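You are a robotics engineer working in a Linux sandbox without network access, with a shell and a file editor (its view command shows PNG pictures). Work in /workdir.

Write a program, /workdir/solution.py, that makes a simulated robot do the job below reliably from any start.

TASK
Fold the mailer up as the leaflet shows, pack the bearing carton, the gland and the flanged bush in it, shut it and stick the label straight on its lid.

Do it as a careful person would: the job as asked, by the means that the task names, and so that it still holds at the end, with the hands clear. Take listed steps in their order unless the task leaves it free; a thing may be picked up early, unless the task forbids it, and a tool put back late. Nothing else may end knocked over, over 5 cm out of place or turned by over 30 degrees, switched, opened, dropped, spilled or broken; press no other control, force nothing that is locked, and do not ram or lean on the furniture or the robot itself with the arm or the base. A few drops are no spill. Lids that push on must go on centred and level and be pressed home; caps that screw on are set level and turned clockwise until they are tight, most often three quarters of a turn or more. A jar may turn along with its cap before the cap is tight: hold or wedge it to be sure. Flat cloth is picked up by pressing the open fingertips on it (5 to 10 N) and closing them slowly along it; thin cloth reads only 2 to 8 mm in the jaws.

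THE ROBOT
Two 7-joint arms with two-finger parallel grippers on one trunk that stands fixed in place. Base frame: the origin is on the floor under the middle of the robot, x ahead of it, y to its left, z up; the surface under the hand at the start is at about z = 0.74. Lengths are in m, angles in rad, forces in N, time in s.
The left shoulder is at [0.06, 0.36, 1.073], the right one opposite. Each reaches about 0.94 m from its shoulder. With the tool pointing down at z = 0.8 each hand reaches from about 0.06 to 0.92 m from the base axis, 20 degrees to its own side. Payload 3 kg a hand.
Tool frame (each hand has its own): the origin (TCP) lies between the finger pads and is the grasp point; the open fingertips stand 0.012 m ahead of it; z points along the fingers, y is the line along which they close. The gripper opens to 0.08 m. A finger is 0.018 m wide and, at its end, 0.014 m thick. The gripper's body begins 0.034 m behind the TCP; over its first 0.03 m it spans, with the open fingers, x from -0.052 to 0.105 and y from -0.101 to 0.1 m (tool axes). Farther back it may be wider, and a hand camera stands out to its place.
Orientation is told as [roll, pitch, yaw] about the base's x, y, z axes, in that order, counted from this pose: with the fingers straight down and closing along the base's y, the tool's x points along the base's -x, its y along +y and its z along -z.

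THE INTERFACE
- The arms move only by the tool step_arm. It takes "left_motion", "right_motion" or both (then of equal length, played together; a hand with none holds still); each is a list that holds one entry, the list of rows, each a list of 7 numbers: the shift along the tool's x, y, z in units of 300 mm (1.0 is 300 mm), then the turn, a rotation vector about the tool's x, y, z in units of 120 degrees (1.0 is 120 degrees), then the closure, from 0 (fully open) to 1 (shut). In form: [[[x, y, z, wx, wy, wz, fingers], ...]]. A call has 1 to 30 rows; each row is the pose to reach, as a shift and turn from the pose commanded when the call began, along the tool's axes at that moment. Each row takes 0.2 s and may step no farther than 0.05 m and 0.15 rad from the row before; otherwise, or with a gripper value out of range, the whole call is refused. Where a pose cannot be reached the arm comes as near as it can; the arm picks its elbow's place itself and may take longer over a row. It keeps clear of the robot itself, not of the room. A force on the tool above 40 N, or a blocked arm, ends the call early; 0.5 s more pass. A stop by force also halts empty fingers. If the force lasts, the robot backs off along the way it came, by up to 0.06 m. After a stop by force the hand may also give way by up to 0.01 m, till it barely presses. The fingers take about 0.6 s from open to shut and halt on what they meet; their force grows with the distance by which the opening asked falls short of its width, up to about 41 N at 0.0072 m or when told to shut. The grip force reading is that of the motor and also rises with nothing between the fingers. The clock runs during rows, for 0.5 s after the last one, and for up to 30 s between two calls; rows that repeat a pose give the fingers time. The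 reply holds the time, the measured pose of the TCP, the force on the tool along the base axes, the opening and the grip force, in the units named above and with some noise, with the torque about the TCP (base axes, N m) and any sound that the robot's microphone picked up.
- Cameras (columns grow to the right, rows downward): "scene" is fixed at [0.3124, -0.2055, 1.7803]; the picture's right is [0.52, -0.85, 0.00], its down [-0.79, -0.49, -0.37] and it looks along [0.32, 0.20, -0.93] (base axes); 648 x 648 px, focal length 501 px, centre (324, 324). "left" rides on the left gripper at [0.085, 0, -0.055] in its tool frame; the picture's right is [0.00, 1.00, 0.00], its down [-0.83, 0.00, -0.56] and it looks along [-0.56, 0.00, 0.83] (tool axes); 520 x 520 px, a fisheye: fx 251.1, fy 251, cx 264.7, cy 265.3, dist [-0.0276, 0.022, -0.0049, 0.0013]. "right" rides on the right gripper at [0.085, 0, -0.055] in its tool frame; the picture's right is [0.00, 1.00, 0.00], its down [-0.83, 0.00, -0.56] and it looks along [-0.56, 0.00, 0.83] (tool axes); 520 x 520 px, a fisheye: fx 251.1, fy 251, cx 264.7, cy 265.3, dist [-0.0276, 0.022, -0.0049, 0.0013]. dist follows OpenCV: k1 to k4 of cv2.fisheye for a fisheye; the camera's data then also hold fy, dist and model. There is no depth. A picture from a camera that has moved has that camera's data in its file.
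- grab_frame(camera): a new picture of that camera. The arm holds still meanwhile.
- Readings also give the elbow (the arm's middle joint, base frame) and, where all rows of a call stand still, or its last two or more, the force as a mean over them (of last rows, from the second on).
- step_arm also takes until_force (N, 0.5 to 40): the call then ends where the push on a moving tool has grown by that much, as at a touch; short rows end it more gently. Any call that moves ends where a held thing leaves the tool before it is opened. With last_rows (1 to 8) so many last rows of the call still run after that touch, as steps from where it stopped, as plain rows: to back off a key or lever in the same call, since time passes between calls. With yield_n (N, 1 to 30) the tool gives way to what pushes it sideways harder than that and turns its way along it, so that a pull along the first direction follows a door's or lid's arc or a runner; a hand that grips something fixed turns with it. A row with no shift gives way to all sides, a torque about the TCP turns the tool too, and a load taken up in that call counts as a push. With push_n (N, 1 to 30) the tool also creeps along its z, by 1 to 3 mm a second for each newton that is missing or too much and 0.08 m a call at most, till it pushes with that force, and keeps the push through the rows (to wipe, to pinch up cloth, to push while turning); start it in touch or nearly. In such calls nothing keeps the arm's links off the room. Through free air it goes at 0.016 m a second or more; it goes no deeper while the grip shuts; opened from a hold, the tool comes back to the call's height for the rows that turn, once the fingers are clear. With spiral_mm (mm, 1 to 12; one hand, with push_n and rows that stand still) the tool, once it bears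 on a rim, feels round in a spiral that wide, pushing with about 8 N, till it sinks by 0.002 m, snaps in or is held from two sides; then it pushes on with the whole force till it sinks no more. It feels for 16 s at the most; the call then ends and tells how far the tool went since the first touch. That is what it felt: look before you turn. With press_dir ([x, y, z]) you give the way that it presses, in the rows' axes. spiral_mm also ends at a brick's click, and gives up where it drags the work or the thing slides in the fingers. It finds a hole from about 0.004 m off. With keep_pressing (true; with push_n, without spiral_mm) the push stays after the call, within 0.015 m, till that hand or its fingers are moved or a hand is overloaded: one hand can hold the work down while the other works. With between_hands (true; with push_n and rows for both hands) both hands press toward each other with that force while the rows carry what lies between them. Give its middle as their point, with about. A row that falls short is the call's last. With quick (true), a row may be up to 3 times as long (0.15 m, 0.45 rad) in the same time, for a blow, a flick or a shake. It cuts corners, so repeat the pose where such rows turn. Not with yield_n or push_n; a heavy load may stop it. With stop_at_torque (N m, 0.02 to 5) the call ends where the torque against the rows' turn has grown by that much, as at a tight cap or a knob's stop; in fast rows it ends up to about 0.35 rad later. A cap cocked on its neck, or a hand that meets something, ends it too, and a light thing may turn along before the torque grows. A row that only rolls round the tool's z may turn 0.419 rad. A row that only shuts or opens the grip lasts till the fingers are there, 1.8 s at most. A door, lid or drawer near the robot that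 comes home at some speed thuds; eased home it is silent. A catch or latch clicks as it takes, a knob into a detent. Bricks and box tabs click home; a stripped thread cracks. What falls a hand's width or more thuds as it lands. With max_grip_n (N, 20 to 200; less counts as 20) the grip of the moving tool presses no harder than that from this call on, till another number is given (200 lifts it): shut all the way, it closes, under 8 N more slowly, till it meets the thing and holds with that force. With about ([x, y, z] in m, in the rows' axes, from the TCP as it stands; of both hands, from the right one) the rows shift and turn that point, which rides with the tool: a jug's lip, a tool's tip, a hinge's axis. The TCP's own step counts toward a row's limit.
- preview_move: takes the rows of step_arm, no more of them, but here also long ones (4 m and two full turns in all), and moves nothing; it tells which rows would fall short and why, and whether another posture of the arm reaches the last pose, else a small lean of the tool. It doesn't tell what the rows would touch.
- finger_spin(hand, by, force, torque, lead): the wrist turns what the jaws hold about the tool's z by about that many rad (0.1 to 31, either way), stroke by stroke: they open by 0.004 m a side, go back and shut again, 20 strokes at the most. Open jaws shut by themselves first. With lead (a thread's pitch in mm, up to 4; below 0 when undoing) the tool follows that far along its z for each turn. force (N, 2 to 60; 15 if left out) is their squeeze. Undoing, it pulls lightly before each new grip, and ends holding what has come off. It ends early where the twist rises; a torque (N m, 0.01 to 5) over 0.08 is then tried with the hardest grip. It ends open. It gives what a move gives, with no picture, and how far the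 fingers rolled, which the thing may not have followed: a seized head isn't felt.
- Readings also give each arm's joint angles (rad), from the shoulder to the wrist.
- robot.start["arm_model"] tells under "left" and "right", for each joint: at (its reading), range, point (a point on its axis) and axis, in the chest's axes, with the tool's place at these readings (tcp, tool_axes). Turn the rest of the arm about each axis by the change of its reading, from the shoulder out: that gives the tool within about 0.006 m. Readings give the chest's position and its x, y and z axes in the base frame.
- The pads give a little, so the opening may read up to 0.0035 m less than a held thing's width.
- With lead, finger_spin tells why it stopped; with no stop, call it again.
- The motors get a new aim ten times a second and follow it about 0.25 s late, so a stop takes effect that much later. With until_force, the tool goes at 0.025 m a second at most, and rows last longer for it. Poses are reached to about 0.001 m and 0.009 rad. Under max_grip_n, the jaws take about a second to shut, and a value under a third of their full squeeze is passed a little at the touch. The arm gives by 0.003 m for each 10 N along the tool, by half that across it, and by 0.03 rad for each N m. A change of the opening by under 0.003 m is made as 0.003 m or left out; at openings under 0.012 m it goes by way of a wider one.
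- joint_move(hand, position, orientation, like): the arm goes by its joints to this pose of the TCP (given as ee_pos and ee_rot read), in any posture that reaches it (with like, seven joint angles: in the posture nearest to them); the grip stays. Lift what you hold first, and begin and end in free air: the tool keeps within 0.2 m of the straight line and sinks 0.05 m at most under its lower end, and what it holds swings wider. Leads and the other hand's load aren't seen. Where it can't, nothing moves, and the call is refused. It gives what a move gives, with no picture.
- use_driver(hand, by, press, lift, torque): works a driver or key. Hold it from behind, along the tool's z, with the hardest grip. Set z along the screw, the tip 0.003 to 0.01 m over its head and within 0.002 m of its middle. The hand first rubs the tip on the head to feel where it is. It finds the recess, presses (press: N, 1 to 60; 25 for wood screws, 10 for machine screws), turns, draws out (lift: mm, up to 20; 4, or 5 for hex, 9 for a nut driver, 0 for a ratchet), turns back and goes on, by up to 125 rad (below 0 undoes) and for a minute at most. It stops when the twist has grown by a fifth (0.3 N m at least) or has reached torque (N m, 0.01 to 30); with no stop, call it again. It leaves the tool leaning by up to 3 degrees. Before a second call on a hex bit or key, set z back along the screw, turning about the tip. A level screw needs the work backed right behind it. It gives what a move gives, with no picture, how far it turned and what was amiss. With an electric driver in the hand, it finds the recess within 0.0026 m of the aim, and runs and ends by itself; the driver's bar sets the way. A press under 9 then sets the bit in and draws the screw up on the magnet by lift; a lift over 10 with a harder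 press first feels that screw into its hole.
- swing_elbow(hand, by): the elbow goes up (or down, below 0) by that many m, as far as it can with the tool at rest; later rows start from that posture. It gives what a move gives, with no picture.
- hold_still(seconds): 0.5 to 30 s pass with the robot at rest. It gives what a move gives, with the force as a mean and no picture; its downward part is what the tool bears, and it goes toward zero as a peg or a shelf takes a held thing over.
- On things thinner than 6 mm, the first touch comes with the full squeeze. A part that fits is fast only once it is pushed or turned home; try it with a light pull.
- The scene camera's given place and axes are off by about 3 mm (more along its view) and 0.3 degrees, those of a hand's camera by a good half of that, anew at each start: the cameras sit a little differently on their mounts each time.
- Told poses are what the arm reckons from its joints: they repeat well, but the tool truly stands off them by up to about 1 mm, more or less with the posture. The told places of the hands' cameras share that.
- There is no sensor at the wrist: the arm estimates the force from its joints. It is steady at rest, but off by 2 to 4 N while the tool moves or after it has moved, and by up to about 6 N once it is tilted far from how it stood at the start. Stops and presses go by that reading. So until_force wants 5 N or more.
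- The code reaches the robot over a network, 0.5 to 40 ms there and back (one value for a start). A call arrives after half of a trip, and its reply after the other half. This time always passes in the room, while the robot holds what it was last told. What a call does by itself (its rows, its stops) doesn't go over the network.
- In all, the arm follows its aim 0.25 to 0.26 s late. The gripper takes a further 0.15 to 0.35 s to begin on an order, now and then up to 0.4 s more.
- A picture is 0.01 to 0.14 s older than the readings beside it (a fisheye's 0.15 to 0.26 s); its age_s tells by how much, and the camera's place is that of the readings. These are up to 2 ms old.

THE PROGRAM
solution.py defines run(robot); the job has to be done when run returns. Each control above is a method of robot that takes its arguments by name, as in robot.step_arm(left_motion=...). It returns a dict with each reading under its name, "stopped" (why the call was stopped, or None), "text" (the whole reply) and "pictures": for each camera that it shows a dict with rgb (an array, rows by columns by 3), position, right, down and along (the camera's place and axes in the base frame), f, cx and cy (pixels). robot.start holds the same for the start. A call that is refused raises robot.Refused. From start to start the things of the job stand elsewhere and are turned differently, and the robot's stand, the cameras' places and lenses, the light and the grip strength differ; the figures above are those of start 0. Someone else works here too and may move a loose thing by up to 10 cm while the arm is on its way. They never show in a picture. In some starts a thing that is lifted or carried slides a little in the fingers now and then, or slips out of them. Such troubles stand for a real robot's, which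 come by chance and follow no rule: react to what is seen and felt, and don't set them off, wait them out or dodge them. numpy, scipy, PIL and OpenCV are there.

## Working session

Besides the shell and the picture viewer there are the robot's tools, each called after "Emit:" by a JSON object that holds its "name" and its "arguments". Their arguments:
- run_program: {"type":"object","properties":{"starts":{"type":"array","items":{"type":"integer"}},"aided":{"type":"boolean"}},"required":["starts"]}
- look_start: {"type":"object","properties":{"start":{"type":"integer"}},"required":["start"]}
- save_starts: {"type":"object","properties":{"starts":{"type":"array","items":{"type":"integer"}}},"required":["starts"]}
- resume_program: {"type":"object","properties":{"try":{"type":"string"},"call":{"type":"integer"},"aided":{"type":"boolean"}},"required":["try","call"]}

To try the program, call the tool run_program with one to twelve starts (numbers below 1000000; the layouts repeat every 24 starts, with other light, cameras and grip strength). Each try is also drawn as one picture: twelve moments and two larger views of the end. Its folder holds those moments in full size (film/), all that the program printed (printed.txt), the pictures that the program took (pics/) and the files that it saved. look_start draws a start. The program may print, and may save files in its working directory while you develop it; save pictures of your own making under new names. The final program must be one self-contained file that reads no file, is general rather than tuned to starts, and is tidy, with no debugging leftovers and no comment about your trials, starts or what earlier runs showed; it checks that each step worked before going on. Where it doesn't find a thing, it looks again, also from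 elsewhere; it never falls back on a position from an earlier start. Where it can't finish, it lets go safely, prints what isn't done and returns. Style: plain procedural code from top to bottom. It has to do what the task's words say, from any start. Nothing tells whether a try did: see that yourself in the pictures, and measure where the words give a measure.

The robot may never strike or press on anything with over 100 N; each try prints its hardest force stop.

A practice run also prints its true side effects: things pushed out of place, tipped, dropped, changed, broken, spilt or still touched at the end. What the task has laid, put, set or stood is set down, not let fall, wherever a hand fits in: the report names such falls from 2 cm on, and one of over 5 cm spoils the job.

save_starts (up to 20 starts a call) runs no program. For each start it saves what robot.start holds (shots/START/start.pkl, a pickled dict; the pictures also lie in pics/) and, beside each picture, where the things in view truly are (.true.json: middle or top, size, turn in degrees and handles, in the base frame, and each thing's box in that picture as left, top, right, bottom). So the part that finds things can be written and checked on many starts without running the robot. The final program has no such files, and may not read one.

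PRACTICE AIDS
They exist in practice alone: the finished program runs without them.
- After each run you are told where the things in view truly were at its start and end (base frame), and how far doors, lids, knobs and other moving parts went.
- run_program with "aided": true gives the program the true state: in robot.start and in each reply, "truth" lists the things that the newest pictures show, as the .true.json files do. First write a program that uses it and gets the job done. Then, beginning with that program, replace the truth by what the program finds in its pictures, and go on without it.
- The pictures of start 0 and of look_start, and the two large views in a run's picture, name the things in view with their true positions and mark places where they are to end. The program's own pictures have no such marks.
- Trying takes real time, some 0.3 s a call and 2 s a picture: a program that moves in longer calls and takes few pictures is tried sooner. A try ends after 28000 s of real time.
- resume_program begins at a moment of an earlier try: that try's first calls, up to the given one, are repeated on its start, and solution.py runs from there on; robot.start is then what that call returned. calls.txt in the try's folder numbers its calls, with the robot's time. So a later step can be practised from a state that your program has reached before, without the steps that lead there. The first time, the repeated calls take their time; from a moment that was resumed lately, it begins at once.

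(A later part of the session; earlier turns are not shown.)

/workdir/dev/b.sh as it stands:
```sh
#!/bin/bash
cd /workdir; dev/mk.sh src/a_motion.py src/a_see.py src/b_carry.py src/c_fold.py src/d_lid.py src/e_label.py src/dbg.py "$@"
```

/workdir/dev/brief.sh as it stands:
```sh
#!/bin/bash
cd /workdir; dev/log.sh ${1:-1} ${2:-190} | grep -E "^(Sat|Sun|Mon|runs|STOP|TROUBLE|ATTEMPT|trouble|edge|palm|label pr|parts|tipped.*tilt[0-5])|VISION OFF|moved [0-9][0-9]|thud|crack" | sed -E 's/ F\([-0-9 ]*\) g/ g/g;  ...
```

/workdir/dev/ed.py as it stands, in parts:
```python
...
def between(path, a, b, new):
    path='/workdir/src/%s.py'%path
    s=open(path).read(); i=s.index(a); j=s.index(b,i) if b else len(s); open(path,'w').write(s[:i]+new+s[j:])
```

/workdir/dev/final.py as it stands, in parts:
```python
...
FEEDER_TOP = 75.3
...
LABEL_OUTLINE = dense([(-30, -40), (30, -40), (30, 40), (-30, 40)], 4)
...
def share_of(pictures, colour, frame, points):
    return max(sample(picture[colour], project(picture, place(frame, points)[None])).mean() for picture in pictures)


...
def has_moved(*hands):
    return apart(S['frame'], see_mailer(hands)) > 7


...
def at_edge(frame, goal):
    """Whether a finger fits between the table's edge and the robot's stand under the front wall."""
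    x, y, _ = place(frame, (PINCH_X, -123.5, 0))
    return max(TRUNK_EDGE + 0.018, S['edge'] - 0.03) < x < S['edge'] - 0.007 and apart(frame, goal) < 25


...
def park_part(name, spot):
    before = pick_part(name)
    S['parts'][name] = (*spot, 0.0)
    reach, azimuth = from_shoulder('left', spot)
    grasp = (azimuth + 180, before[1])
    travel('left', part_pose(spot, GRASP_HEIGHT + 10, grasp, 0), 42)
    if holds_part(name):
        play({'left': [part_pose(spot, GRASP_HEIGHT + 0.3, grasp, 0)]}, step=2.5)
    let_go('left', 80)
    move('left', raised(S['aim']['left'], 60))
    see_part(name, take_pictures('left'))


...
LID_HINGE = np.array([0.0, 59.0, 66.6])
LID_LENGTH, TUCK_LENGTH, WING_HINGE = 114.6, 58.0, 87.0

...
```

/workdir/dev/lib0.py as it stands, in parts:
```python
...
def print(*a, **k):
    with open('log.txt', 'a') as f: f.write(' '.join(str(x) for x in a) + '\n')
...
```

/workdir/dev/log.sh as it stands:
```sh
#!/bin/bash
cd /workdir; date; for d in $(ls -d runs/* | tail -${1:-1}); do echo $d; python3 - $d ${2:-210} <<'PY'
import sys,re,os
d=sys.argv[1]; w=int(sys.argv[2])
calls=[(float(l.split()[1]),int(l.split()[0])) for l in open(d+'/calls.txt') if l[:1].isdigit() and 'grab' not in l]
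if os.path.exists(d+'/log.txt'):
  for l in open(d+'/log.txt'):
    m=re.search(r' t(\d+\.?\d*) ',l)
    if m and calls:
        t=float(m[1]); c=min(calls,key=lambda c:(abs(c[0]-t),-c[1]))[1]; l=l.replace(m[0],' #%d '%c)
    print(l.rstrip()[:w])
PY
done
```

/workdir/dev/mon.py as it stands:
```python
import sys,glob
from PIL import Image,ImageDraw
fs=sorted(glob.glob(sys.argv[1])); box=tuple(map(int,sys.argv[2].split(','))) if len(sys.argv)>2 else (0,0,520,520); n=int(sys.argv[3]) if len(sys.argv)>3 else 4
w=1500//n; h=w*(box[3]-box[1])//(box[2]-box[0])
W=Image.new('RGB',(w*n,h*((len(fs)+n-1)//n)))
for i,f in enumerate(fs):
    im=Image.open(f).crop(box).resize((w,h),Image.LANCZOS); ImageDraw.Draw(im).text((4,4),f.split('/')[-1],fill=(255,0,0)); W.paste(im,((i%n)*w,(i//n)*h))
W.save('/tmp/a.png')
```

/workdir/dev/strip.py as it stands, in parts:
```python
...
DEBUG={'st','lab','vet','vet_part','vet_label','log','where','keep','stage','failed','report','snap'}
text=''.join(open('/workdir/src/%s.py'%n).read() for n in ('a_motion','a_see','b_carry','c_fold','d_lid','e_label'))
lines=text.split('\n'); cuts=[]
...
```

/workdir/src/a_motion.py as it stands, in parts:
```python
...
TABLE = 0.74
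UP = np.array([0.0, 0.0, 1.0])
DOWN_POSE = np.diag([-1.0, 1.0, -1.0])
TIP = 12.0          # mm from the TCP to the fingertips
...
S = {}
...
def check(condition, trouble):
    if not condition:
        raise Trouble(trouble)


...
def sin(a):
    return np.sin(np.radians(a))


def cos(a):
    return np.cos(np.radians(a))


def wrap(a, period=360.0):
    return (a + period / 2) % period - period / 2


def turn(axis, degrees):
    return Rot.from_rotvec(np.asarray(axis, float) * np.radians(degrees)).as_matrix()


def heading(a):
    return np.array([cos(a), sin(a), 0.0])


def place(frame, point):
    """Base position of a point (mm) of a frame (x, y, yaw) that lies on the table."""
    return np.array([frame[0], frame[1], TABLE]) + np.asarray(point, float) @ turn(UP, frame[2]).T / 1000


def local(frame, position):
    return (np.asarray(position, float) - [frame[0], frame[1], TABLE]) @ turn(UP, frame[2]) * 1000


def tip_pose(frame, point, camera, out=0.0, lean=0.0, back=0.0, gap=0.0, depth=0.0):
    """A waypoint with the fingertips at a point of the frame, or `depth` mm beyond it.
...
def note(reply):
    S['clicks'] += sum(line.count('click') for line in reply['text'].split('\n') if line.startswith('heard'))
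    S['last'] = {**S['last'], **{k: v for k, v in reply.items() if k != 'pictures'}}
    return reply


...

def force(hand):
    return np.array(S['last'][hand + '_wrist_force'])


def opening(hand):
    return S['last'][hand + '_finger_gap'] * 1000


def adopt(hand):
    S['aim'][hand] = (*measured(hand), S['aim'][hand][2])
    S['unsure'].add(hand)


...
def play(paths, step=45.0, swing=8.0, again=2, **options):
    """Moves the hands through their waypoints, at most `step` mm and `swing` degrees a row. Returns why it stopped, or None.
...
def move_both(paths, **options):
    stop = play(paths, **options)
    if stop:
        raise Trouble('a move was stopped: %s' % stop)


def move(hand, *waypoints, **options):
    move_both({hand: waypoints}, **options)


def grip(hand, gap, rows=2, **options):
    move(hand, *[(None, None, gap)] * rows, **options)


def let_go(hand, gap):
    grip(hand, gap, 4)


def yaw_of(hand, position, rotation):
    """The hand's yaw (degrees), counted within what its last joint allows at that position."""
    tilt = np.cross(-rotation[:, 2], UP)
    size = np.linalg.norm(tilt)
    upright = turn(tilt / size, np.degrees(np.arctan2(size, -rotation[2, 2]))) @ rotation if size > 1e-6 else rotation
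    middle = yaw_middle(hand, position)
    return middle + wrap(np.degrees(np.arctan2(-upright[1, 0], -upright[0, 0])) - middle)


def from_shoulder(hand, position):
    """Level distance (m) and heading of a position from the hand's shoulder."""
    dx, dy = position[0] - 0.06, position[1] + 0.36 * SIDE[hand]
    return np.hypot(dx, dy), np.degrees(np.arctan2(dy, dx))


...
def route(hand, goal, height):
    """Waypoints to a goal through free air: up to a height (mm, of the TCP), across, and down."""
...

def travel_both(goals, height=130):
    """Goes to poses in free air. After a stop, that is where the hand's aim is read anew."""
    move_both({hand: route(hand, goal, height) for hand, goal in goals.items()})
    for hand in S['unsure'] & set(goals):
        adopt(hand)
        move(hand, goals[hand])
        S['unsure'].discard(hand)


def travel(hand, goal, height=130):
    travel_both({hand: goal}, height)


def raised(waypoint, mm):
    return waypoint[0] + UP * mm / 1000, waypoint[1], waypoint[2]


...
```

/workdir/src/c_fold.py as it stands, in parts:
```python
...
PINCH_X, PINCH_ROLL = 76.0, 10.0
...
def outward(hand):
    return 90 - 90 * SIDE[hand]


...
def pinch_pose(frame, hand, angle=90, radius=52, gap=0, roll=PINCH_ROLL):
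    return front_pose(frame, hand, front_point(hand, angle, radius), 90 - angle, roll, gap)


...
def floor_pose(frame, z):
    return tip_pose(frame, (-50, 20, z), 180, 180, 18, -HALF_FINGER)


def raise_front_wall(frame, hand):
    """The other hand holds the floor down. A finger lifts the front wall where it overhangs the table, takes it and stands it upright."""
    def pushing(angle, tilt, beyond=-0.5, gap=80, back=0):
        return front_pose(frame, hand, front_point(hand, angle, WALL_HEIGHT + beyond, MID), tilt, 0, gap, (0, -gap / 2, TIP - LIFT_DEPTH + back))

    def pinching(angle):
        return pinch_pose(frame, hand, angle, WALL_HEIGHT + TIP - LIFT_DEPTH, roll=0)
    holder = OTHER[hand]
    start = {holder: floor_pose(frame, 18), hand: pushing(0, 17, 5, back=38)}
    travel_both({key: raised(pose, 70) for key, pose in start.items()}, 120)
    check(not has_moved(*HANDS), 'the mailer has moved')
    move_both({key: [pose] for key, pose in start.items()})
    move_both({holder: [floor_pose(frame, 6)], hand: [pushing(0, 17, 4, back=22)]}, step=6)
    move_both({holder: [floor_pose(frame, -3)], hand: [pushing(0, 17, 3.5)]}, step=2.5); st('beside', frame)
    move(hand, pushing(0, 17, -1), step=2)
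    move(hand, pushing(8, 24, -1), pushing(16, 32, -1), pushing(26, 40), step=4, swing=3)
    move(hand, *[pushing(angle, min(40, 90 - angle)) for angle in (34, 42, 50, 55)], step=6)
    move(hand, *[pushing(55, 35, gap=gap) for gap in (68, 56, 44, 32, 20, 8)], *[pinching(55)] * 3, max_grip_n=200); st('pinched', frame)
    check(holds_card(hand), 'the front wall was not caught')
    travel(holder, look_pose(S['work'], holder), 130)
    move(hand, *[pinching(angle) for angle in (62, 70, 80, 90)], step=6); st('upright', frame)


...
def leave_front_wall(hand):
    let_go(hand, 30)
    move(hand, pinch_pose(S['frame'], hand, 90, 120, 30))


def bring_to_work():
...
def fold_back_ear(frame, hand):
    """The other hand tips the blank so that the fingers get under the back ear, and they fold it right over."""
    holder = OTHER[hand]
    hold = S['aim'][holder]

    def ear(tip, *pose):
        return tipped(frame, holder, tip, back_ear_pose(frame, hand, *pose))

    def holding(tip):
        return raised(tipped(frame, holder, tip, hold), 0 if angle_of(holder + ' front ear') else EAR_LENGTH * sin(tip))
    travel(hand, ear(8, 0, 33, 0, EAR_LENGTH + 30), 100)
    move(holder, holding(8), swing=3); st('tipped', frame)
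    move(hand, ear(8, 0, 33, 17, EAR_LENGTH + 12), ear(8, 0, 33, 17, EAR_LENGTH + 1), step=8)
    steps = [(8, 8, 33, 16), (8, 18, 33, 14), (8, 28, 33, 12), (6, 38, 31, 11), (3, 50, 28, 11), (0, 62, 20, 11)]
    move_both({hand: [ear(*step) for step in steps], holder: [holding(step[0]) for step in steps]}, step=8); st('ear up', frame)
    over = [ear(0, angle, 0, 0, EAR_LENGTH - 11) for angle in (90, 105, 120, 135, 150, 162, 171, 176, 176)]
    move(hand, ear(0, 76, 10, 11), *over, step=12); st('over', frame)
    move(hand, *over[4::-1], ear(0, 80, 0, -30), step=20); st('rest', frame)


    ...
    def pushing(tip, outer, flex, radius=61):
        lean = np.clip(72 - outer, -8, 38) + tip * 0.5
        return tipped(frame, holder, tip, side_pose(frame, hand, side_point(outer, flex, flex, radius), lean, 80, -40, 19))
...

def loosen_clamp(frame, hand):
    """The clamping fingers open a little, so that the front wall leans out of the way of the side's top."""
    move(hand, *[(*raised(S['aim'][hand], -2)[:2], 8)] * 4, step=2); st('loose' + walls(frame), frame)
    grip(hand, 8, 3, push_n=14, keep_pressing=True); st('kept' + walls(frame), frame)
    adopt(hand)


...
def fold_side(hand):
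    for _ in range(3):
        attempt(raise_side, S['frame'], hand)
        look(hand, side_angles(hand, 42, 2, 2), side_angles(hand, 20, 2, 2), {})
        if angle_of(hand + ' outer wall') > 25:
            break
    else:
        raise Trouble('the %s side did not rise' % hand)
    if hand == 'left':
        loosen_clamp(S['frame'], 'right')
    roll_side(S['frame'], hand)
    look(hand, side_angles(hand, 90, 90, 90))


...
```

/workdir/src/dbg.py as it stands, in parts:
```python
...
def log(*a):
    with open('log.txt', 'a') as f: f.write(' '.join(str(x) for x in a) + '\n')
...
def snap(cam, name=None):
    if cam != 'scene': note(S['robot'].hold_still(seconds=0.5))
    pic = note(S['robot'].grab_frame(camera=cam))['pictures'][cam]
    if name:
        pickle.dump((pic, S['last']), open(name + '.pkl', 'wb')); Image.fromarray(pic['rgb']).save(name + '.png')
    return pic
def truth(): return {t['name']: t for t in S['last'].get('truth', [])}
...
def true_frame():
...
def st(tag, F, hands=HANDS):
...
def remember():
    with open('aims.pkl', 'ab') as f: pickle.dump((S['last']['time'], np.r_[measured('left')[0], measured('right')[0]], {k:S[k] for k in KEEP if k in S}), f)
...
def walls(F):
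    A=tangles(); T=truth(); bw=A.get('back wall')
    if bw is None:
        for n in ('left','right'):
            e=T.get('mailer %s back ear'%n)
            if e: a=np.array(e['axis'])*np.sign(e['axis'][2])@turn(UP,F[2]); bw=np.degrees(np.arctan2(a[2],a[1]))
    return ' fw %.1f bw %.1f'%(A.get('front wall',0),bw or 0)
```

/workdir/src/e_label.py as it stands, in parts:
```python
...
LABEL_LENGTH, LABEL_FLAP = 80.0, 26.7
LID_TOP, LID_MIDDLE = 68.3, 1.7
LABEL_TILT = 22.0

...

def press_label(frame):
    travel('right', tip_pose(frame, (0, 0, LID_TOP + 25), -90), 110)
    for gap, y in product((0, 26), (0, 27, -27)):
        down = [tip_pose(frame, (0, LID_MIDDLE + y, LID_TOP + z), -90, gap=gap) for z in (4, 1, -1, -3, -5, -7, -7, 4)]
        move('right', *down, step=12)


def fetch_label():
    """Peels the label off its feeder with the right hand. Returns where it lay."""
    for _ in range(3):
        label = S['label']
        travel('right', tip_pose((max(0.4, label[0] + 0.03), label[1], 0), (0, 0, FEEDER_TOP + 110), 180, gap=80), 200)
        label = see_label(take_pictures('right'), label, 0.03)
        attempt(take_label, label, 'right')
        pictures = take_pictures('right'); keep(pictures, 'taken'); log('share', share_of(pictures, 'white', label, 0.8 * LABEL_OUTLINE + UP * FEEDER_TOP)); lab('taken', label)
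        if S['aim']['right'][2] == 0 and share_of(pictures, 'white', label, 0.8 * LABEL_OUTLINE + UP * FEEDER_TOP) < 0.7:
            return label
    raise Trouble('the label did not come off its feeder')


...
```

```bash
cd /workdir && python3 - <<'E'
import sys; sys.path.insert(0,'dev'); from ed import *
sub('a_motion','''def yaw_of(hand''','''def one_finger(pose_at, start, end):
    """Waypoints that change the gap slowly while one finger stays put. The hand trails by a row, as the fingers follow late."""
    gaps = [*np.linspace(start, end, int(abs(end - start) / 4) + 1), end, end]
    return [(*pose_at(before)[:2], gap) for before, gap in zip(gaps, gaps[1:])]


def yaw_of(hand''')
sub('a_motion','''def travel_both(goals, height=130):
    """Goes to poses in free air. After a stop, that is where the hand's aim is read anew."""
    move_both({hand: route(hand, goal, height) for hand, goal in goals.items()})
''','''def change_posture(hand, goal):
    """Where its posture keeps the arm from following a way, it goes by its joints, high over the table."""
    high = raised(goal, max(0, 280 - 1000 * (goal[0][2] - TABLE))); log('POSTURE', hand)
    play({hand: [raised(S['aim'][hand], 100)]})
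    note(S['robot'].joint_move(hand=hand, position=high[0].tolist(), like=list(S['robot'].start[hand + '_joint angles']),
                               orientation=Rot.from_matrix(goal[1] @ DOWN_POSE).as_euler('xyz').tolist()))
    adopt(hand)
    move(hand, high, goal)


def travel_both(goals, height=130):
    """Goes to poses in free air. After a stop, that is where the hand's aim is read anew."""
    stop = play({hand: route(hand, goal, height) for hand, goal in goals.items()})
    check(stop in (None, 'out of reach'), 'a move was stopped: %s' % stop)
    for hand, goal in goals.items():
        if stop and play({hand: route(hand, goal, height)}):
            change_posture(hand, goal)
''')
sub('c_fold','''    let_go(hand, 30)
    move(hand, pinch_pose(S['frame'], hand, 90, 120, 30))
''','''    let_go(hand, 30)
    above = pinch_pose(S['frame'], hand, 90, 92, 30)
    move(hand, above, (above[0] + 0.05 * heading(S['frame'][2] + outward(hand)) + 0.03 * UP, None, None))
''')
sub('c_fold','''    move(hand, *[pushing(55, 35, gap=gap) for gap in (68, 56, 44, 32, 20, 8)], *[pinching(55)] * 3, max_grip_n=200)''',
'''    move(hand, *one_finger(lambda gap: pushing(55, 35, gap=gap), 80, 12)[:-1], *[pinching(55)] * 3, max_grip_n=200)''')
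between('e_label','LABEL_TILT = 22.0','def press_label','''LABEL_DEPTH = 20.0              # mm of the label in the fingers
LIFTED, TIPPED = 68.0, 114.0    # slopes of the label's near third when it is pinched, and when a fingertip presses the rest down


def label_roll(label):
    """The sideways lean that keeps the right hand from leaning toward its own shoulder."""
    return np.copysign(20.0, wrap(label[2] + 92 - from_shoulder('right', label)[1]))


def label_pose(frame, roll, edge, slope, gap=0.0, depth=LABEL_DEPTH):
    """The label's near edge (Y, z) lies on the front finger's pad, which has that slope, `depth` mm from its tip."""
    lean = turn(UP, frame[2]) @ turn((1, 0, 0), 90 - slope) @ turn((0, 1, 0), roll)
    return place(frame, (0, *edge)) + lean @ (0, gap / 2, TIP - depth) / 1000, lean @ turn(UP, 0 if roll > 0 else 180) @ DOWN_POSE, gap


def label_edge(far_edge, top, *slopes):
    """Where the label's near edge is when its thirds slope up by these angles from its far edge."""
    return np.array([far_edge - LABEL_FLAP * cos(np.array(slopes)).sum(), top + LABEL_FLAP * sin(np.array(slopes)).sum()])


def take_label(label, hand):
    """The front finger lifts the label's overhanging third, and the fingers pinch it and peel the rest off."""
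    roll = label_roll(label)

    def lifting(slope, gap=76, depth=15, clear=0):
        return label_pose(label, roll, label_edge(LABEL_LENGTH / 2 - clear, FEEDER_TOP, slope, 0, 0), LIFTED, gap, depth)
    travel(hand, raised(lifting(0, clear=14), 30), 170)
    move(hand, lifting(0, depth=24, clear=10), lifting(0, depth=24, clear=3), step=8)
    move(hand, lifting(0), lifting(20), step=4)
    move(hand, lifting(40), lifting(55), lifting(LIFTED, depth=LABEL_DEPTH), step=5); lb('lifted', label)
    move(hand, *one_finger(lambda gap: lifting(LIFTED, gap, LABEL_DEPTH), 76, 0), max_grip_n=20); lb('pinched', label)
    for slopes in ((30, 0), (50, 25), (LIFTED, LIFTED)):
        move(hand, label_pose(label, roll, label_edge(LABEL_LENGTH / 2 - 8, FEEDER_TOP, LIFTED, *slopes), LIFTED), step=8)
    move(hand, raised(S['aim'][hand], 30))


def lay_label(roll):
    """Lays the label down from its far edge. The rear fingertip presses it on while the front finger leaves its glue."""
    def laying(*slopes, gap=0):
        return label_pose(S['frame'], roll, label_edge(LID_MIDDLE + LABEL_LENGTH / 2, LID_TOP, *slopes), slopes[0], gap)

    def pressing(gap):
        position, rotation, _ = laying(TIPPED, 0, 0)
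        return 2 * position - laying(TIPPED, 0, 0, gap=gap)[0] - 0.004 * UP, rotation, gap
    for _ in range(3):
        travel('right', raised(laying(82, 82, 82), 30), 185)
        if not has_moved('right'):
            break
    move('right', raised(laying(82, 82, 82), 10), step=10)
    move('right', *[laying(*slopes) for slopes in ((82, 82, 82), (85, 70, 55), (88, 50, 25), (94, 28, 0), (TIPPED, 10, 0))], step=6, swing=5); lb('a_down')
    move('right', pressing(0), pressing(0), step=1.5); lb('b_press')
    move('right', *one_finger(pressing, 0, 44)); lb('c_open')
    move('right', raised(pressing(44), 50), step=12); lb('d_off')


''')
sub('e_label','''        if S['aim']['right'][2] == 0 and share_of(pictures, 'white', label, 0.8 * LABEL_OUTLINE + UP * FEEDER_TOP) < 0.7:''',
'''        if S['aim']['right'][2] == 0 and share_of(pictures, 'white', label, 0.8 * LABEL_OUTLINE + UP * FEEDER_TOP) < 0.25:''')
E
cat >> src/dbg.py <<'E'
def lb(tag,F=None): pass
E
cat > src/t2.py <<'E'

def stand_clear(): pass
def lb(tag,F=None):
    snap('right' if F else 'left','L_'+tag); t=truth().get('label'); G=F or true_frame() or S['frame']
    log(tag,'t%.1f'%S['last']['time'],'g%.1f'%opening('right'),np.round(force('right'),1),t and (np.round(local(G,t['centre']),1).tolist(),round(float(wrap(t['yaw']-G[2])),1),t['tilt'],t['foot_top_z']),np.round(local(S['frame'],[*G[:2],0])[:2],1),S['last']['right_joint angles'][4:6]); remember()
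def FIRST():
    lab_=fetch_label()
    travel('left', tip_pose(S['frame'], (-125, 0, 85), 0, 180, 45, gap=80), 200)
    lay_label(label_roll(lab_))
E
dev/b.sh src/t2.py; grep -n "def strip\|DEBUG\|lab|" dev/strip.py | head; for s in 52 54 55 56 59; do python3 - $s <<'E'
import sys,re
d='/workdir/runs/107_start'+sys.argv[1]
t=float(re.search(r'1 left t([\d.]+)',open(d+'/log.txt').read())[1])
print(sys.argv[1],[l.split()[0] for l in open(d+'/calls.txt') if l[:1].isdigit() and abs(float(l.split()[1])-t)<.06])
E
done
```

```text
2:DEBUG={'st','lab','vet','vet_part','vet_label','log','where','keep','stage','failed','report','snap'}
6:    if isinstance(n,(ast.Expr,ast.Assign)) and isinstance(n.value,ast.Call) and isinstance(n.value.func,ast.Name) and n.value.func.id in (DEBUG if isinstance(n,ast.Expr) else {'resumed'}):
52 ['283', '284', '285']
54 ['296', '297']
55 ['282']
56 ['280', '281']
59 ['276', '277', '278']
```

```bash
cd /workdir && sed -i "s/DEBUG={'st',/DEBUG={'lb','st',/" dev/strip.py
```

```text
(no output)
```

Emit:
{"name": "resume_program", "arguments": {"try": "107_start52", "call": 285, "aided": true}}

```text
start 52: the program ran to its end; ended at 545 s after 50 calls; force stops 2, the hardest at 45 N; side effects: sp label is still touched; picture: runs/112_start52/film.png
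truly, at the start (base frame, m): mailer middle [0.451, -0.084, 0.741], turned -91.0 degrees; bearing carton middle [0.571, 0.138, 0.748], turned 106.0 degrees; mailer inside top [0.455, -0.084, 0.743], turned -91.0 degrees; gland middle [0.397, 0.25, 0.748], turned 152.0 degrees; flanged bush middle [0.311, 0.153, 0.749], turned 173.0 degrees; label middle [0.534, -0.365, 0.815], turned -95.0 degrees; label feeder middle [0.576, -0.369, 0.777], turned -95.0 degrees; mailer right back ear middle [0.539, -0.207, 0.741], turned to 0.0 degrees (shut 90.0, open 0.0); mailer right inner wall middle [0.447, -0.286, 0.741], turned to 0.0 degrees (shut 90.0, open 0.0); mailer right wall top middle [0.447, -0.25, 0.741], turned to 0.0 degrees (shut 90.0, open 0.0); mailer right outer wall middle [0.448, -0.215, 0.741], turned to -0.0 degrees (shut 90.0, open 0.0); mailer right lid wing middle [0.631, -0.199, 0.741], turned to 0.0 degrees (shut 90.0, open 0.0); mailer back wall middle [0.543, -0.086, 0.741], turned to -0.0 degrees (shut 90.0, open 0.0); mailer right front ear middle [0.358, -0.203, 0.741], turned to -0.0 degrees (shut 90.0, open 0.0); mailer lid middle [0.633, -0.088, 0.741], turned to -0.0 degrees (shut 90.0, open 0.0); mailer tuck flap middle [0.719, -0.09, 0.741], turned to -0.0 degrees (shut 90.0, open 0.0)
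truly, at the end (base frame, m): label middle [0.466, 0.096, 0.83], turned -90.0 degrees; mailer lid middle [0.462, 0.096, 0.804], turned to 91.5 degrees (shut 90.0, open 0.0); mailer left wall top middle [0.462, 0.191, 0.807], turned to 89.0 degrees (shut 90.0, open 0.0); mailer left outer wall middle [0.462, 0.194, 0.774], turned to 89.6 degrees (shut 90.0, open 0.0); mailer left lid wing middle [0.463, 0.183, 0.78], turned to 90.3 degrees (shut 90.0, open 0.0); mailer left inner wall middle [0.462, 0.187, 0.775], turned to 90.4 degrees (shut 90.0, open 0.0); mailer back wall middle [0.52, 0.096, 0.774], turned to 90.7 degrees (shut 90.0, open 0.0); mailer tuck flap middle [0.405, 0.096, 0.773], turned to 88.1 degrees (shut 90.0, open 0.0); mailer front wall middle [0.402, 0.096, 0.774], turned to 89.3 degrees (shut 90.0, open 0.0); mailer right wall top middle [0.461, 0.001, 0.807], turned to 88.4 degrees (shut 90.0, open 0.0); mailer right lid wing middle [0.462, 0.014, 0.781], turned to 103.2 degrees (shut 90.0, open 0.0); mailer right inner wall middle [0.461, 0.005, 0.775], turned to 90.9 degrees (shut 90.0, open 0.0); mailer right outer wall middle [0.461, -0.003, 0.774], turned to 89.6 degrees (shut 90.0, open 0.0)
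truly, parts that move: mailer right back ear turns from 90 (shut) to 0 (open) degrees: 0 at the start, 0 to 172 on the way, 89.5 at the end; mailer right inner wall turns from 90 (shut) to 0 (open) degrees: 0 at the start, 0 to 110.6 on the way, 90.9 at the end; mailer right wall top turns from 90 (shut) to 0 (open) degrees: 0 at the start, 0 to 88.5 on the way, 88.4 at the end; mailer right outer wall turns from 90 (shut) to 0 (open) degrees: -0 at the start, -0 to 90.4 on the way, 89.6 at the end; mailer right lid wing turns from 90 (shut) to 0 (open) degrees: 0 at the start, 0 to 172 on the way, 103.2 at the end; mailer back wall turns from 90 (shut) to 0 (open) degrees: -0 at the start, -0 to 91.9 on the way, 90.7 at the end; mailer right front ear turns from 90 (shut) to 0 (open) degrees: -0 at the start, -15.1 to 170.5 on the way, 89.5 at the end; mailer lid turns from 90 (shut) to 0 (open) degrees: -0 at the start, -2.1 to 91.5 on the way, 91.5 at the end
Backing off, as a move was stopped: stopped in row 4 (right hand): the force on the tool passed its limit at 40 N (the readings are from after the stop); the commanded pose is now the measured one.
Stopped, as a move was stopped: stopped in row 7 (right hand): the force on the tool passed its limit at 45 N (the readings are from after the stop); the commanded pose is now the measured one. Not done: first.
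```

```bash
cd /workdir && dev/log.sh 1; python3 dev/mon.py "$(ls -d runs/* | tail -1)/L_*.png" 110,70,420,420 6
```

```text
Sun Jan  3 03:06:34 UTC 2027
runs/112_start52
v01 label 1.00 [  0.535  -0.365 -95.018] err(-0.3 1.1 -0.0)
lifted #293 g76.2 [-0.1  0.5 -1. ] ([0.1, 12.0, 89.0], 0.0, 0, [0.815, 0.842]) [459.6  67.3] [-1.138, 0.208]
STOP stopped in row 18 (right hand): the held thing left the tool; the commanded pose is now th [] [[1.276, -0.606, -1.077, 2.646, -0.672, 0.937, 0.733], [0.771, 0.297, -0.799, 2.552, -1.307, 0.185, -0.113]]
STOP stopped in row 4 (right hand): the force on the tool passed its limit at 40 N (the reading [] [[1.276, -0.606, -1.077, 2.646, -0.672, 0.937, 0.733], [0.773, 0.293, -0.803, 2.552, -1.318, 0.185, -0.106]]
ATTEMPT take_label a move was stopped: stopped in row 4 (right hand): the force on the tool passed its limit at 40 N (the readings are from after the stop); the commanded pose is now the measured one
share 0.9542969
label taken #301 g14.4 ([460.9, 73.6, 75.0], -4.7, 0, [0.815, 0.816]) 91.2
v03 label 1.00 [  0.542  -0.365 -94.718] err(-1.1 1.4 0.3)
lifted #311 g76.8 [ 0.2  0.2 -0.4] ([0.7, 3.5, 91.0], -0.3, 30, [0.815, 0.847]) [459.8  73.8] [-1.096, 0.176]
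pinched #314 g3.2 [ 2.7 -0.1  3. ] ([-0.5, 5.4, 92.0], 0.7, 17, [0.815, 0.849]) [459.8  73.8] [-1.281, 0.141]
share 0.016434152
label taken #322 g0.6 ([461.8, 89.6, 148.0], -3.7, 68, [0.851, 0.925]) 91.2
v05 r #328 fit 1 err(-0.3 -1.9 -0.1) moved 1.0 lw=95/90 rw=95/103
a_down #332 g0.6 [ 4.9 -4.9 23.9] ([0.4, -2.6, 91.0], 0.4, 98, [0.805, 0.856]) [0.1 1.8] [0.134, 1.44]
STOP stopped in row 7 (right hand): the force on the tool passed its limit at 45 N (the reading [] [[1.854, -0.824, -1.937, 2.66, 0.066, 0.274, 1.34], [0.915, 0.808, -0.124, 1.424, 0.133, 1.442, -0.894]]
TROUBLE a move was stopped: stopped in row 7 (right hand): the force on the tool passed its limit at 45 N (the readings are from after the stop); the commanded pose is now the measured one
trouble #334 L(-133.5 2.6 94.1) F(-1 -1 -0) g79.6 R(1.2 3.3 100.7) F(0 -1 1) g0.6 M(-0.4 -5.1 0.1)
```

View /tmp/a.png

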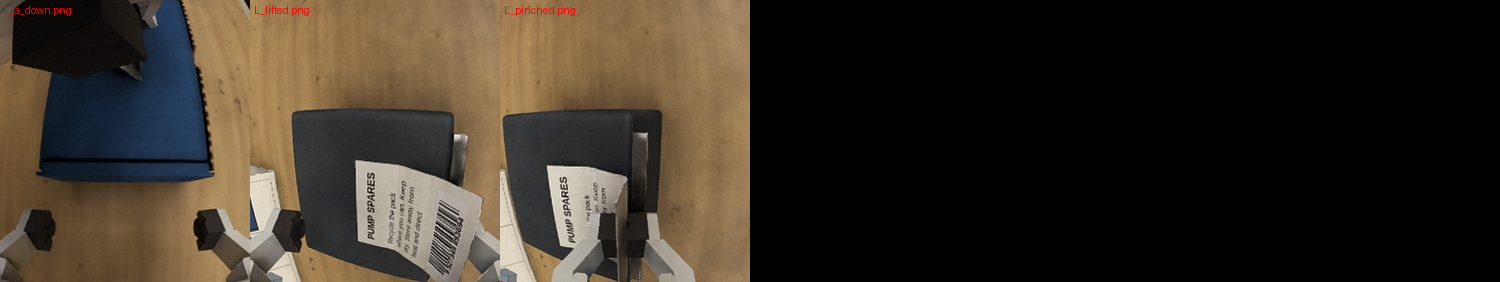

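```bash
cd /workdir && python3 - <<'E'
import sys; sys.path.insert(0,'dev'); from ed import *
between('a_motion','def one_finger','def yaw_of','')
sub('c_fold','''*one_finger(lambda gap: pushing(55, 35, gap=gap), 80, 12)[:-1], ''','''*[pushing(55, 35, gap=gap) for gap in range(74, 7, -6)], ''')
between('e_label','def take_label','def press_label','''def take_label(label, hand):
    """The front finger lifts the label's overhanging third. The fingers close round it, slide down it, pinch it and peel the rest off."""
    roll = label_roll(label)

    def lifting(slope, gap=76, depth=15, clear=0):
        return label_pose(label, roll, label_edge(LABEL_LENGTH / 2 - clear, FEEDER_TOP, slope, 0, 0), LIFTED, gap, depth)

    def peeling(*slopes, gap=0, clear=0):
        return (*label_pose(label, roll, label_edge(LABEL_LENGTH / 2 - clear, FEEDER_TOP, *slopes), slopes[0])[:2], gap)
    travel(hand, raised(lifting(0, clear=14), 30), 170)
    move(hand, lifting(0, depth=24, clear=10), lifting(0, depth=24, clear=3), step=8)
    move(hand, lifting(0), lifting(20), step=4)
    move(hand, lifting(40), lifting(55), lifting(LIFTED), step=5); lb('lifted', label)
    move(hand, *[lifting(LIFTED, gap) for gap in range(72, 7, -4)]); lb('near', label)
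    move(hand, raised(peeling(82, 0, 0, gap=8), 3), peeling(82, 0, 0, gap=8), step=2, swing=4); lb('nearer', label)
    grip(hand, 0, 3, max_grip_n=20); lb('pinched', label)
    move(hand, *[peeling(82, *slopes, clear=8) for slopes in ((30, 0), (55, 25), (82, 82))], step=8)
    move(hand, raised(S['aim'][hand], 30))


def lay_label(roll):
    """Lays the label down from its far edge. The rear fingertip presses it on while the front finger leaves its glue."""
    def laying(*slopes, gap=0):
        return label_pose(S['frame'], roll, label_edge(LID_MIDDLE + LABEL_LENGTH / 2, LID_TOP, *slopes), slopes[0], gap)

    def pressing(gap):
        position, rotation, _ = laying(TIPPED, 0, 0)
        return 2 * position - laying(TIPPED, 0, 0, gap=gap)[0] - 0.004 * UP, rotation, gap
    for _ in range(3):
        travel('right', raised(laying(72, 72, 72), 30), 185)
        if not has_moved('right'):
            break
    move('right', raised(laying(72, 72, 72), 10), step=10)
    move('right', *[laying(*slopes) for slopes in ((72, 72, 72), (72, 60, 45), (72, 45, 20), (76, 28, 0), (TIPPED, 10, 0))], step=6, swing=5); lb('a_down')
    move('right', pressing(0), pressing(0), step=1.5); lb('b_press')
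    move('right', *[pressing(gap) for gap in range(4, 45, 4)]); lb('c_open')
    move('right', raised(pressing(44), 50), step=12); lb('d_off')


''')
E
sed -i 's/(-125, 0, 85), 0, 180, 45/(-135, -30, 55), 0, 180, 50/' src/t2.py; dev/b.sh src/t2.py
```

```text
(no output)
```

Emit:
{"name": "resume_program", "arguments": {"try": "107_start52", "call": 285, "aided": true}}

```text
start 52: the program ran to its end; ended at 529 s after 42 calls; force stops 0; side effects: none; picture: runs/113_start52/film.png
truly, at the start (base frame, m): mailer middle [0.451, -0.084, 0.741], turned -91.0 degrees; bearing carton middle [0.571, 0.138, 0.748], turned 106.0 degrees; mailer inside top [0.455, -0.084, 0.743], turned -91.0 degrees; gland middle [0.397, 0.25, 0.748], turned 152.0 degrees; flanged bush middle [0.311, 0.153, 0.749], turned 173.0 degrees; label middle [0.534, -0.365, 0.815], turned -95.0 degrees; label feeder middle [0.576, -0.369, 0.777], turned -95.0 degrees; mailer right back ear middle [0.539, -0.207, 0.741], turned to 0.0 degrees (shut 90.0, open 0.0); mailer right inner wall middle [0.447, -0.286, 0.741], turned to 0.0 degrees (shut 90.0, open 0.0); mailer right wall top middle [0.447, -0.25, 0.741], turned to 0.0 degrees (shut 90.0, open 0.0); mailer right outer wall middle [0.448, -0.215, 0.741], turned to -0.0 degrees (shut 90.0, open 0.0); mailer right lid wing middle [0.631, -0.199, 0.741], turned to 0.0 degrees (shut 90.0, open 0.0); mailer back wall middle [0.543, -0.086, 0.741], turned to -0.0 degrees (shut 90.0, open 0.0); mailer right front ear middle [0.358, -0.203, 0.741], turned to -0.0 degrees (shut 90.0, open 0.0); mailer lid middle [0.633, -0.088, 0.741], turned to -0.0 degrees (shut 90.0, open 0.0); mailer tuck flap middle [0.719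, -0.09, 0.741], turned to -0.0 degrees (shut 90.0, open 0.0)
truly, at the end (base frame, m): label middle [0.471, 0.095, 0.806], turned -90.0 degrees; mailer left wall top middle [0.472, 0.191, 0.807], turned to 89.0 degrees (shut 90.0, open 0.0); mailer left outer wall middle [0.472, 0.194, 0.774], turned to 89.6 degrees (shut 90.0, open 0.0); mailer left inner wall middle [0.472, 0.187, 0.775], turned to 90.4 degrees (shut 90.0, open 0.0); mailer left lid wing middle [0.472, 0.183, 0.78], turned to 90.3 degrees (shut 90.0, open 0.0); mailer lid middle [0.471, 0.096, 0.804], turned to 91.2 degrees (shut 90.0, open 0.0); mailer front wall middle [0.411, 0.096, 0.774], turned to 89.3 degrees (shut 90.0, open 0.0); mailer tuck flap middle [0.414, 0.096, 0.773], turned to 88.4 degrees (shut 90.0, open 0.0); mailer right wall top middle [0.469, 0.0, 0.807], turned to 88.4 degrees (shut 90.0, open 0.0); mailer right lid wing middle [0.47, 0.014, 0.781], turned to 103.2 degrees (shut 90.0, open 0.0); mailer back wall middle [0.529, 0.095, 0.774], turned to 91.1 degrees (shut 90.0, open 0.0); mailer right inner wall middle [0.47, 0.004, 0.775], turned to 90.9 degrees (shut 90.0, open 0.0); mailer right outer wall middle [0.469, -0.003, 0.774], turned to 89.6 degrees (shut 90.0, open 0.0)
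truly, parts that move: mailer right back ear turns from 90 (shut) to 0 (open) degrees: 0 at the start, 0 to 0 on the way, 0 at the end; mailer right inner wall turns from 90 (shut) to 0 (open) degrees: 0 at the start, 0 to 90.9 on the way, 90.9 at the end; mailer right wall top turns from 90 (shut) to 0 (open) degrees: 0 at the start, 0 to 88.4 on the way, 88.4 at the end; mailer right outer wall turns from 90 (shut) to 0 (open) degrees: -0 at the start, -0 to 89.6 on the way, 89.6 at the end; mailer right lid wing turns from 90 (shut) to 0 (open) degrees: 0 at the start, 0 to 103.2 on the way, 103.2 at the end; mailer back wall turns from 90 (shut) to 0 (open) degrees: -0 at the start, -0 to 91.1 on the way, 91.1 at the end; mailer right front ear turns from 90 (shut) to 0 (open) degrees: -0 at the start, -0 to -0 on the way, -0 at the end; mailer lid turns from 90 (shut) to 0 (open) degrees: -0 at the start, -0 to 91.5 on the way, 91.2 at the end
The mailer is folded, packed, shut and labelled.
```

```bash
cd /workdir && dev/log.sh 1; python3 dev/mon.py "$(ls -d runs/* | tail -1)/L_*.png" 110,90,420,420 4
```

```text
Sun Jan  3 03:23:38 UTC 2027
runs/113_start52
v01 label 1.00 [  0.535  -0.365 -95.035] err(-0.3 1.1 -0.0)
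lifted #293 g76.0 [ 0.1  0.3 -0.9] ([0.4, 8.9, 89.0], 0.0, 0, [0.815, 0.842]) [459.6  67.4] [-1.148, 0.225]
near #296 g8.9 [ 1.1  0.4 -0.9] ([0.5, 8.0, 88.0], 0.0, 0, [0.815, 0.842]) [459.6  67.4] [-1.318, 0.202]
nearer #299 g8.9 [-0.1  0.6 -0.4] ([0.4, 8.9, 89.0], 0.0, 0, [0.815, 0.842]) [459.6  67.4] [-0.689, 0.387]
pinched #302 g0.4 [ 0.9 -0.6  1.1] ([0.2, 11.9, 89.0], 0.0, 1, [0.815, 0.842]) [459.6  67.4] [-0.688, 0.389]
share 0.042857144
label taken #308 g0.4 ([462.7, 95.3, 145.0], -4.6, 83, [0.845, 0.925]) 91.2
v03 r #313 fit 1 err(-0.3 -2.0 -0.1) moved 1.3 lw=95/90 rw=95/103
a_down #317 g0.4 [-0.4  0.6 -1.2] ([0.1, 13.4, 82.0], 0.3, 13, [0.806, 0.837]) [0.3 2. ] [-0.012, 1.426]
b_press #320 g0.4 [0.1 0.6 5. ] ([0.2, 13.5, 78.0], 0.4, 1, [0.806, 0.831]) [0.3 2. ] [-0.014, 1.408]
c_open #323 g44.3 [2.3 1.6 4.4] ([0.7, 0.1, 66.0], 0.6, 2, [0.804, 0.808]) [-0.2  4.3] [-0.007, 1.386]
d_off #326 g44.3 [-1.  -0.2 -0.9] ([0.6, 0.4, 66.0], 0.7, 2, [0.804, 0.808]) [-0.1  4.1] [-0.002, 1.471]
== STAGE done, 0 left #326 M(-0.1 4.1 -0.3)
```

View /tmp/a.png

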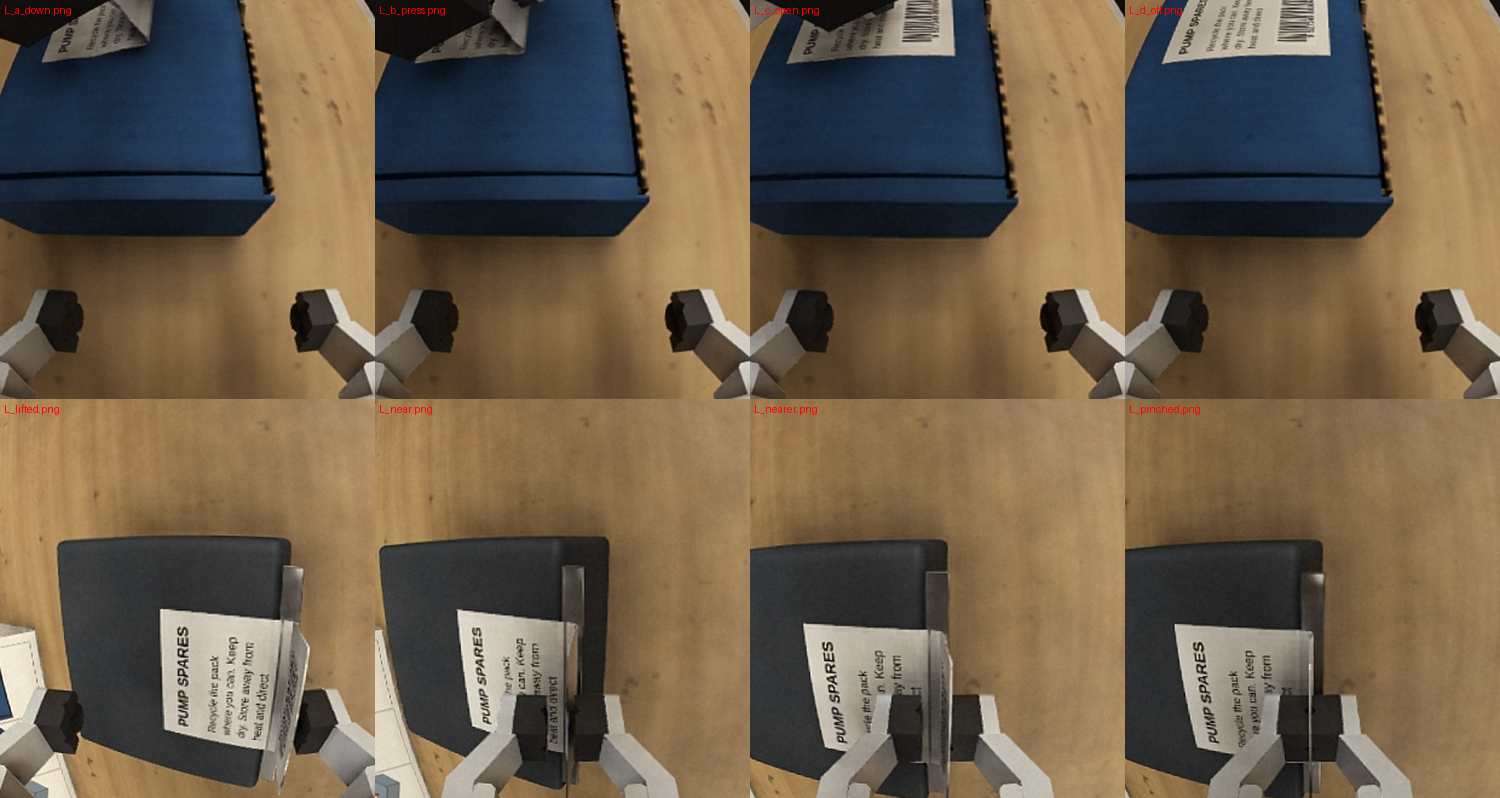

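```bash
cd /workdir && grep -n -B4 -A3 "^STOP stopped" runs/107_start57/log.txt | cut -c1-170; for s in 53 55 59; do grep -B2 -A2 "^STOP stopped" runs/107_start$s/log.txt | cut -c1-130; done | head -40
```

```text
26-v14 lr t91.8 fit 0 err(-0.1 -0.3 -0.2) moved 1.8  
27-beside t96.2 L(-45.7 19.6 17.3) F(-0 -2 21) g0.0 R(76.5 -87.7 7.2) F(-2 -0 3) g79.9 M(1.0 -1.3 0.0) 
28-pinched t104.6 L(-45.2 21.0 17.3) F(1 2 20) g0.0 R(75.5 -92.4 50.4) F(0 3 3) g2.9 M(2.4 2.0 1.7) 
29-upright t110.5 L(-309.2 121.9 232.5) F(3 -0 -1) g79.9 R(75.5 -58.4 63.1) F(-1 -2 6) g2.7 M(4.6 2.9 0.4) 
30:STOP stopped in row 3 (right hand): the force on the tool passed its limit at 40 N (the reading [] [[-0.295, -0.377, 0.199, 2.738, 0.103, 0.777, -0.185], [0.422, 0.33,
31:STOP stopped in row 8 (right hand): the force on the tool passed its limit at 40 N (the reading [] [[-0.295, -0.377, 0.199, 2.738, 0.103, 0.777, -0.185], [0.562, 0.504
32-drawn t117.8 L(-180.1 -25.2 232.6) F(1 1 -0) g79.9 R(76.8 -58.5 61.9) F(-2 -3 5) g2.7 M(7.7 0.1 -0.0) 
33-v15 l t121.0 fit 1/108 err(-1.6 0.5 -0.0) moved 8.0  
34-== STAGE done, 4 left t121.0 M(1.6 -0.5 0.0) 
tipped t193.8 L(-86.4 -60.2 63.4) F(1 1 1) g2.9 R(190.0 83.9 45.3) F(1 1 1) g0.0 M(-2.5 -1.1 -0.2) tilt8 
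ear up t198.1 L(-78.4 -60.4 54.2) F(-2 1 2) g2.9 R(130.6 84.6 46.4) F(3 3 2) g0.0 M(-0.4 -1.3 -0.1) 
STOP stopped in row 12 (right hand): the force on the tool passed its limit at 40 N (the readin [] [[0.67, 0.316, -0.182, 2.552, 0
ATTEMPT fold_back_ear a move was stopped: stopped in row 12 (right hand): the force on the tool passed its limit at 40 N (the read
v19 r t210.0 fit 1/37/9/45 err(-0.3 0.6 -0.1) moved 3.0 rbe=88/94 
--
opened t500.1 L(-0.1 46.8 163.6) F(-2 2 4) g53.3 R(76.2 48.9 132.4) F(4 2 0) g39.8 M(-3.8 2.4 -1.9) 
rest t501.7 L(-0.1 46.6 163.5) F(-3 1 4) g53.3 R(144.1 48.7 132.4) F(1 2 -0) g39.8 M(-3.7 2.4 -1.8) 
STOP stopped in row 4 (left hand): the held thing left the tool; the commanded pose is now the  [] [[2.608, -0.887, -2.0, 1.817, -
lid 32 t504.8 L(-0.5 -1.1 140.9) F(-0 2 4) g53.3 R(143.9 49.0 132.3) F(1 1 -0) g39.8 M(-3.7 1.9 -1.6) 
lid 50 t506.5 L(-0.4 -21.0 118.2) F(0 2 3) g53.3 R(144.0 48.9 132.3) F(2 2 -0) g39.8 M(-3.6 2.1 -1.3) 
tipped t202.2 L(-190.8 83.9 46.2) F(0 1 2) g0.0 R(82.3 -58.5 38.0) F(-0 0 1) g2.8 M(2.9 -0.0 0.1) tilt8 
ear up t206.5 L(-130.9 84.0 47.3) F(0 0 1) g0.0 R(77.3 -59.5 35.5) F(-0 0 -1) g2.8 M(1.1 -0.2 -0.3) 
STOP stopped in row 12 (left hand): the force on the tool passed its limit at 40 N (the reading [] [[0.677, 0.597, -0.239, 2.169, 
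ATTEMPT fold_back_ear a move was stopped: stopped in row 12 (left hand): the force on the tool passed its limit at 40 N (the readi
v19 l t218.2 fit 1/38/8/46 err(-0.7 -0.0 -0.1) moved 1.3 lbe=88/93 
tipped t185.8 L(-190.4 83.6 45.9) F(-1 1 1) g0.0 R(81.8 -59.4 38.5) F(1 -0 2) g2.9 M(2.9 -1.0 0.3) tilt8 
ear up t190.0 L(-130.8 84.9 47.8) F(-2 2 0) g0.0 R(77.5 -59.2 36.1) F(1 -0 1) g2.9 M(1.9 -0.8 -0.2) 
STOP stopped in row 12 (left hand): the force on the tool passed its limit at 40 N (the reading [] [[0.717, 0.684, -0.319, 2.019, 
ATTEMPT fold_back_ear a move was stopped: stopped in row 12 (left hand): the force on the tool passed its limit at 40 N (the readi
v17 l t201.9 fit 1/38/9/46 err(-0.4 1.2 -0.0) moved 2.6 lbe=88/93 
--
70 t440.8 L(-0.5 59.8 189.1) F(-1 6 4) g75.4 R(76.1 55.4 132.7) F(3 -4 2) g4.8 M(-4.3 0.2 -0.8) 
110 t442.3 L(-0.3 57.7 161.2) F(1 0 6) g76.1 R(76.5 57.0 132.8) F(2 -1 2) g4.8 M(-4.2 0.5 -0.9) 
STOP stopped in row 5 (left hand): the held thing left the tool; the commanded pose is now the  [] [[2.817, -1.044, -2.087, 1.443,
STOP stopped in row 1 (left hand): the held thing left the tool; the commanded pose is now the  [] [[2.813, -1.04, -2.086, 1.452, 
straddled t446.2 L(-0.6 47.7 162.5) F(0 0 5) g52.8 R(76.8 56.2 132.8) F(3 -0 3) g4.6 M(-4.6 0.8 -2.0) 
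opened t447.7 L(-0.4 47.5 161.4) F(1 -0 3) g52.8 R(76.1 48.9 132.5) F(2 1 3) g39.8 M(-4.7 0.9 -1.8) 
```

```bash
cd /workdir && python3 - <<'E'
import sys; sys.path.insert(0,'dev'); from ed import *
sub('c_fold','(90, 105, 120, 135, 150, 162, 171, 176, 176)','(90, 105, 120, 135, 150, 161, 167, 170, 172, 173, 174, 174)')
sub('c_fold','move_both({holder: [floor_pose(frame, -3)]','move_both({holder: [floor_pose(frame, -2.3)]')
sub('e_label','- 0.004 * UP','- 0.0055 * UP')
sub('d_lid','LID_LENGTH, TUCK_LENGTH, WING_HINGE = 114.6, 58.0, 87.0','LID_LENGTH, WING_HINGE = 114.6, 87.0')
sub('b_carry','''    x, y, _ = place(frame, (PINCH_X, -123.5, 0))
''','''    x = place(frame, (PINCH_X, -123.5, 0))[0]
''')
sub('b_carry','''    reach, azimuth = from_shoulder('left', spot)
    grasp = (azimuth + 180, before[1])''','''    grasp = (from_shoulder('left', spot)[1] + 180, before[1])''')
sub('c_fold','def loosen_clamp(frame, hand):','def loosen_clamp(hand):')
sub('c_fold',"st('loose' + walls(frame), frame)","st('loose' + walls(0 * UP), S['frame'])")
sub('c_fold',"st('kept' + walls(frame), frame)","st('kept' + walls(S['frame']), S['frame'])")
sub('c_fold',"st('loose' + walls(0 * UP), S['frame'])","st('loose' + walls(S['frame']), S['frame'])")
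sub('c_fold',"loosen_clamp(S['frame'], 'right')","loosen_clamp('right')")
sub('a_motion','''def force(hand):
    return np.array(S['last'][hand + '_wrist_force'])


''','')
E
cat >> src/dbg.py <<'E'
def force(hand): return np.array(S['last'][hand + '_wrist_force'])
E
python3 dev/strip.py /tmp/tidy.py; dev/b.sh; sed -i 's/|label pr|/|label pr|label laid|POSTURE|/' dev/brief.sh
```

```text
undefined set()
unused set()
semicolons []
1518 lines; longest 163
```

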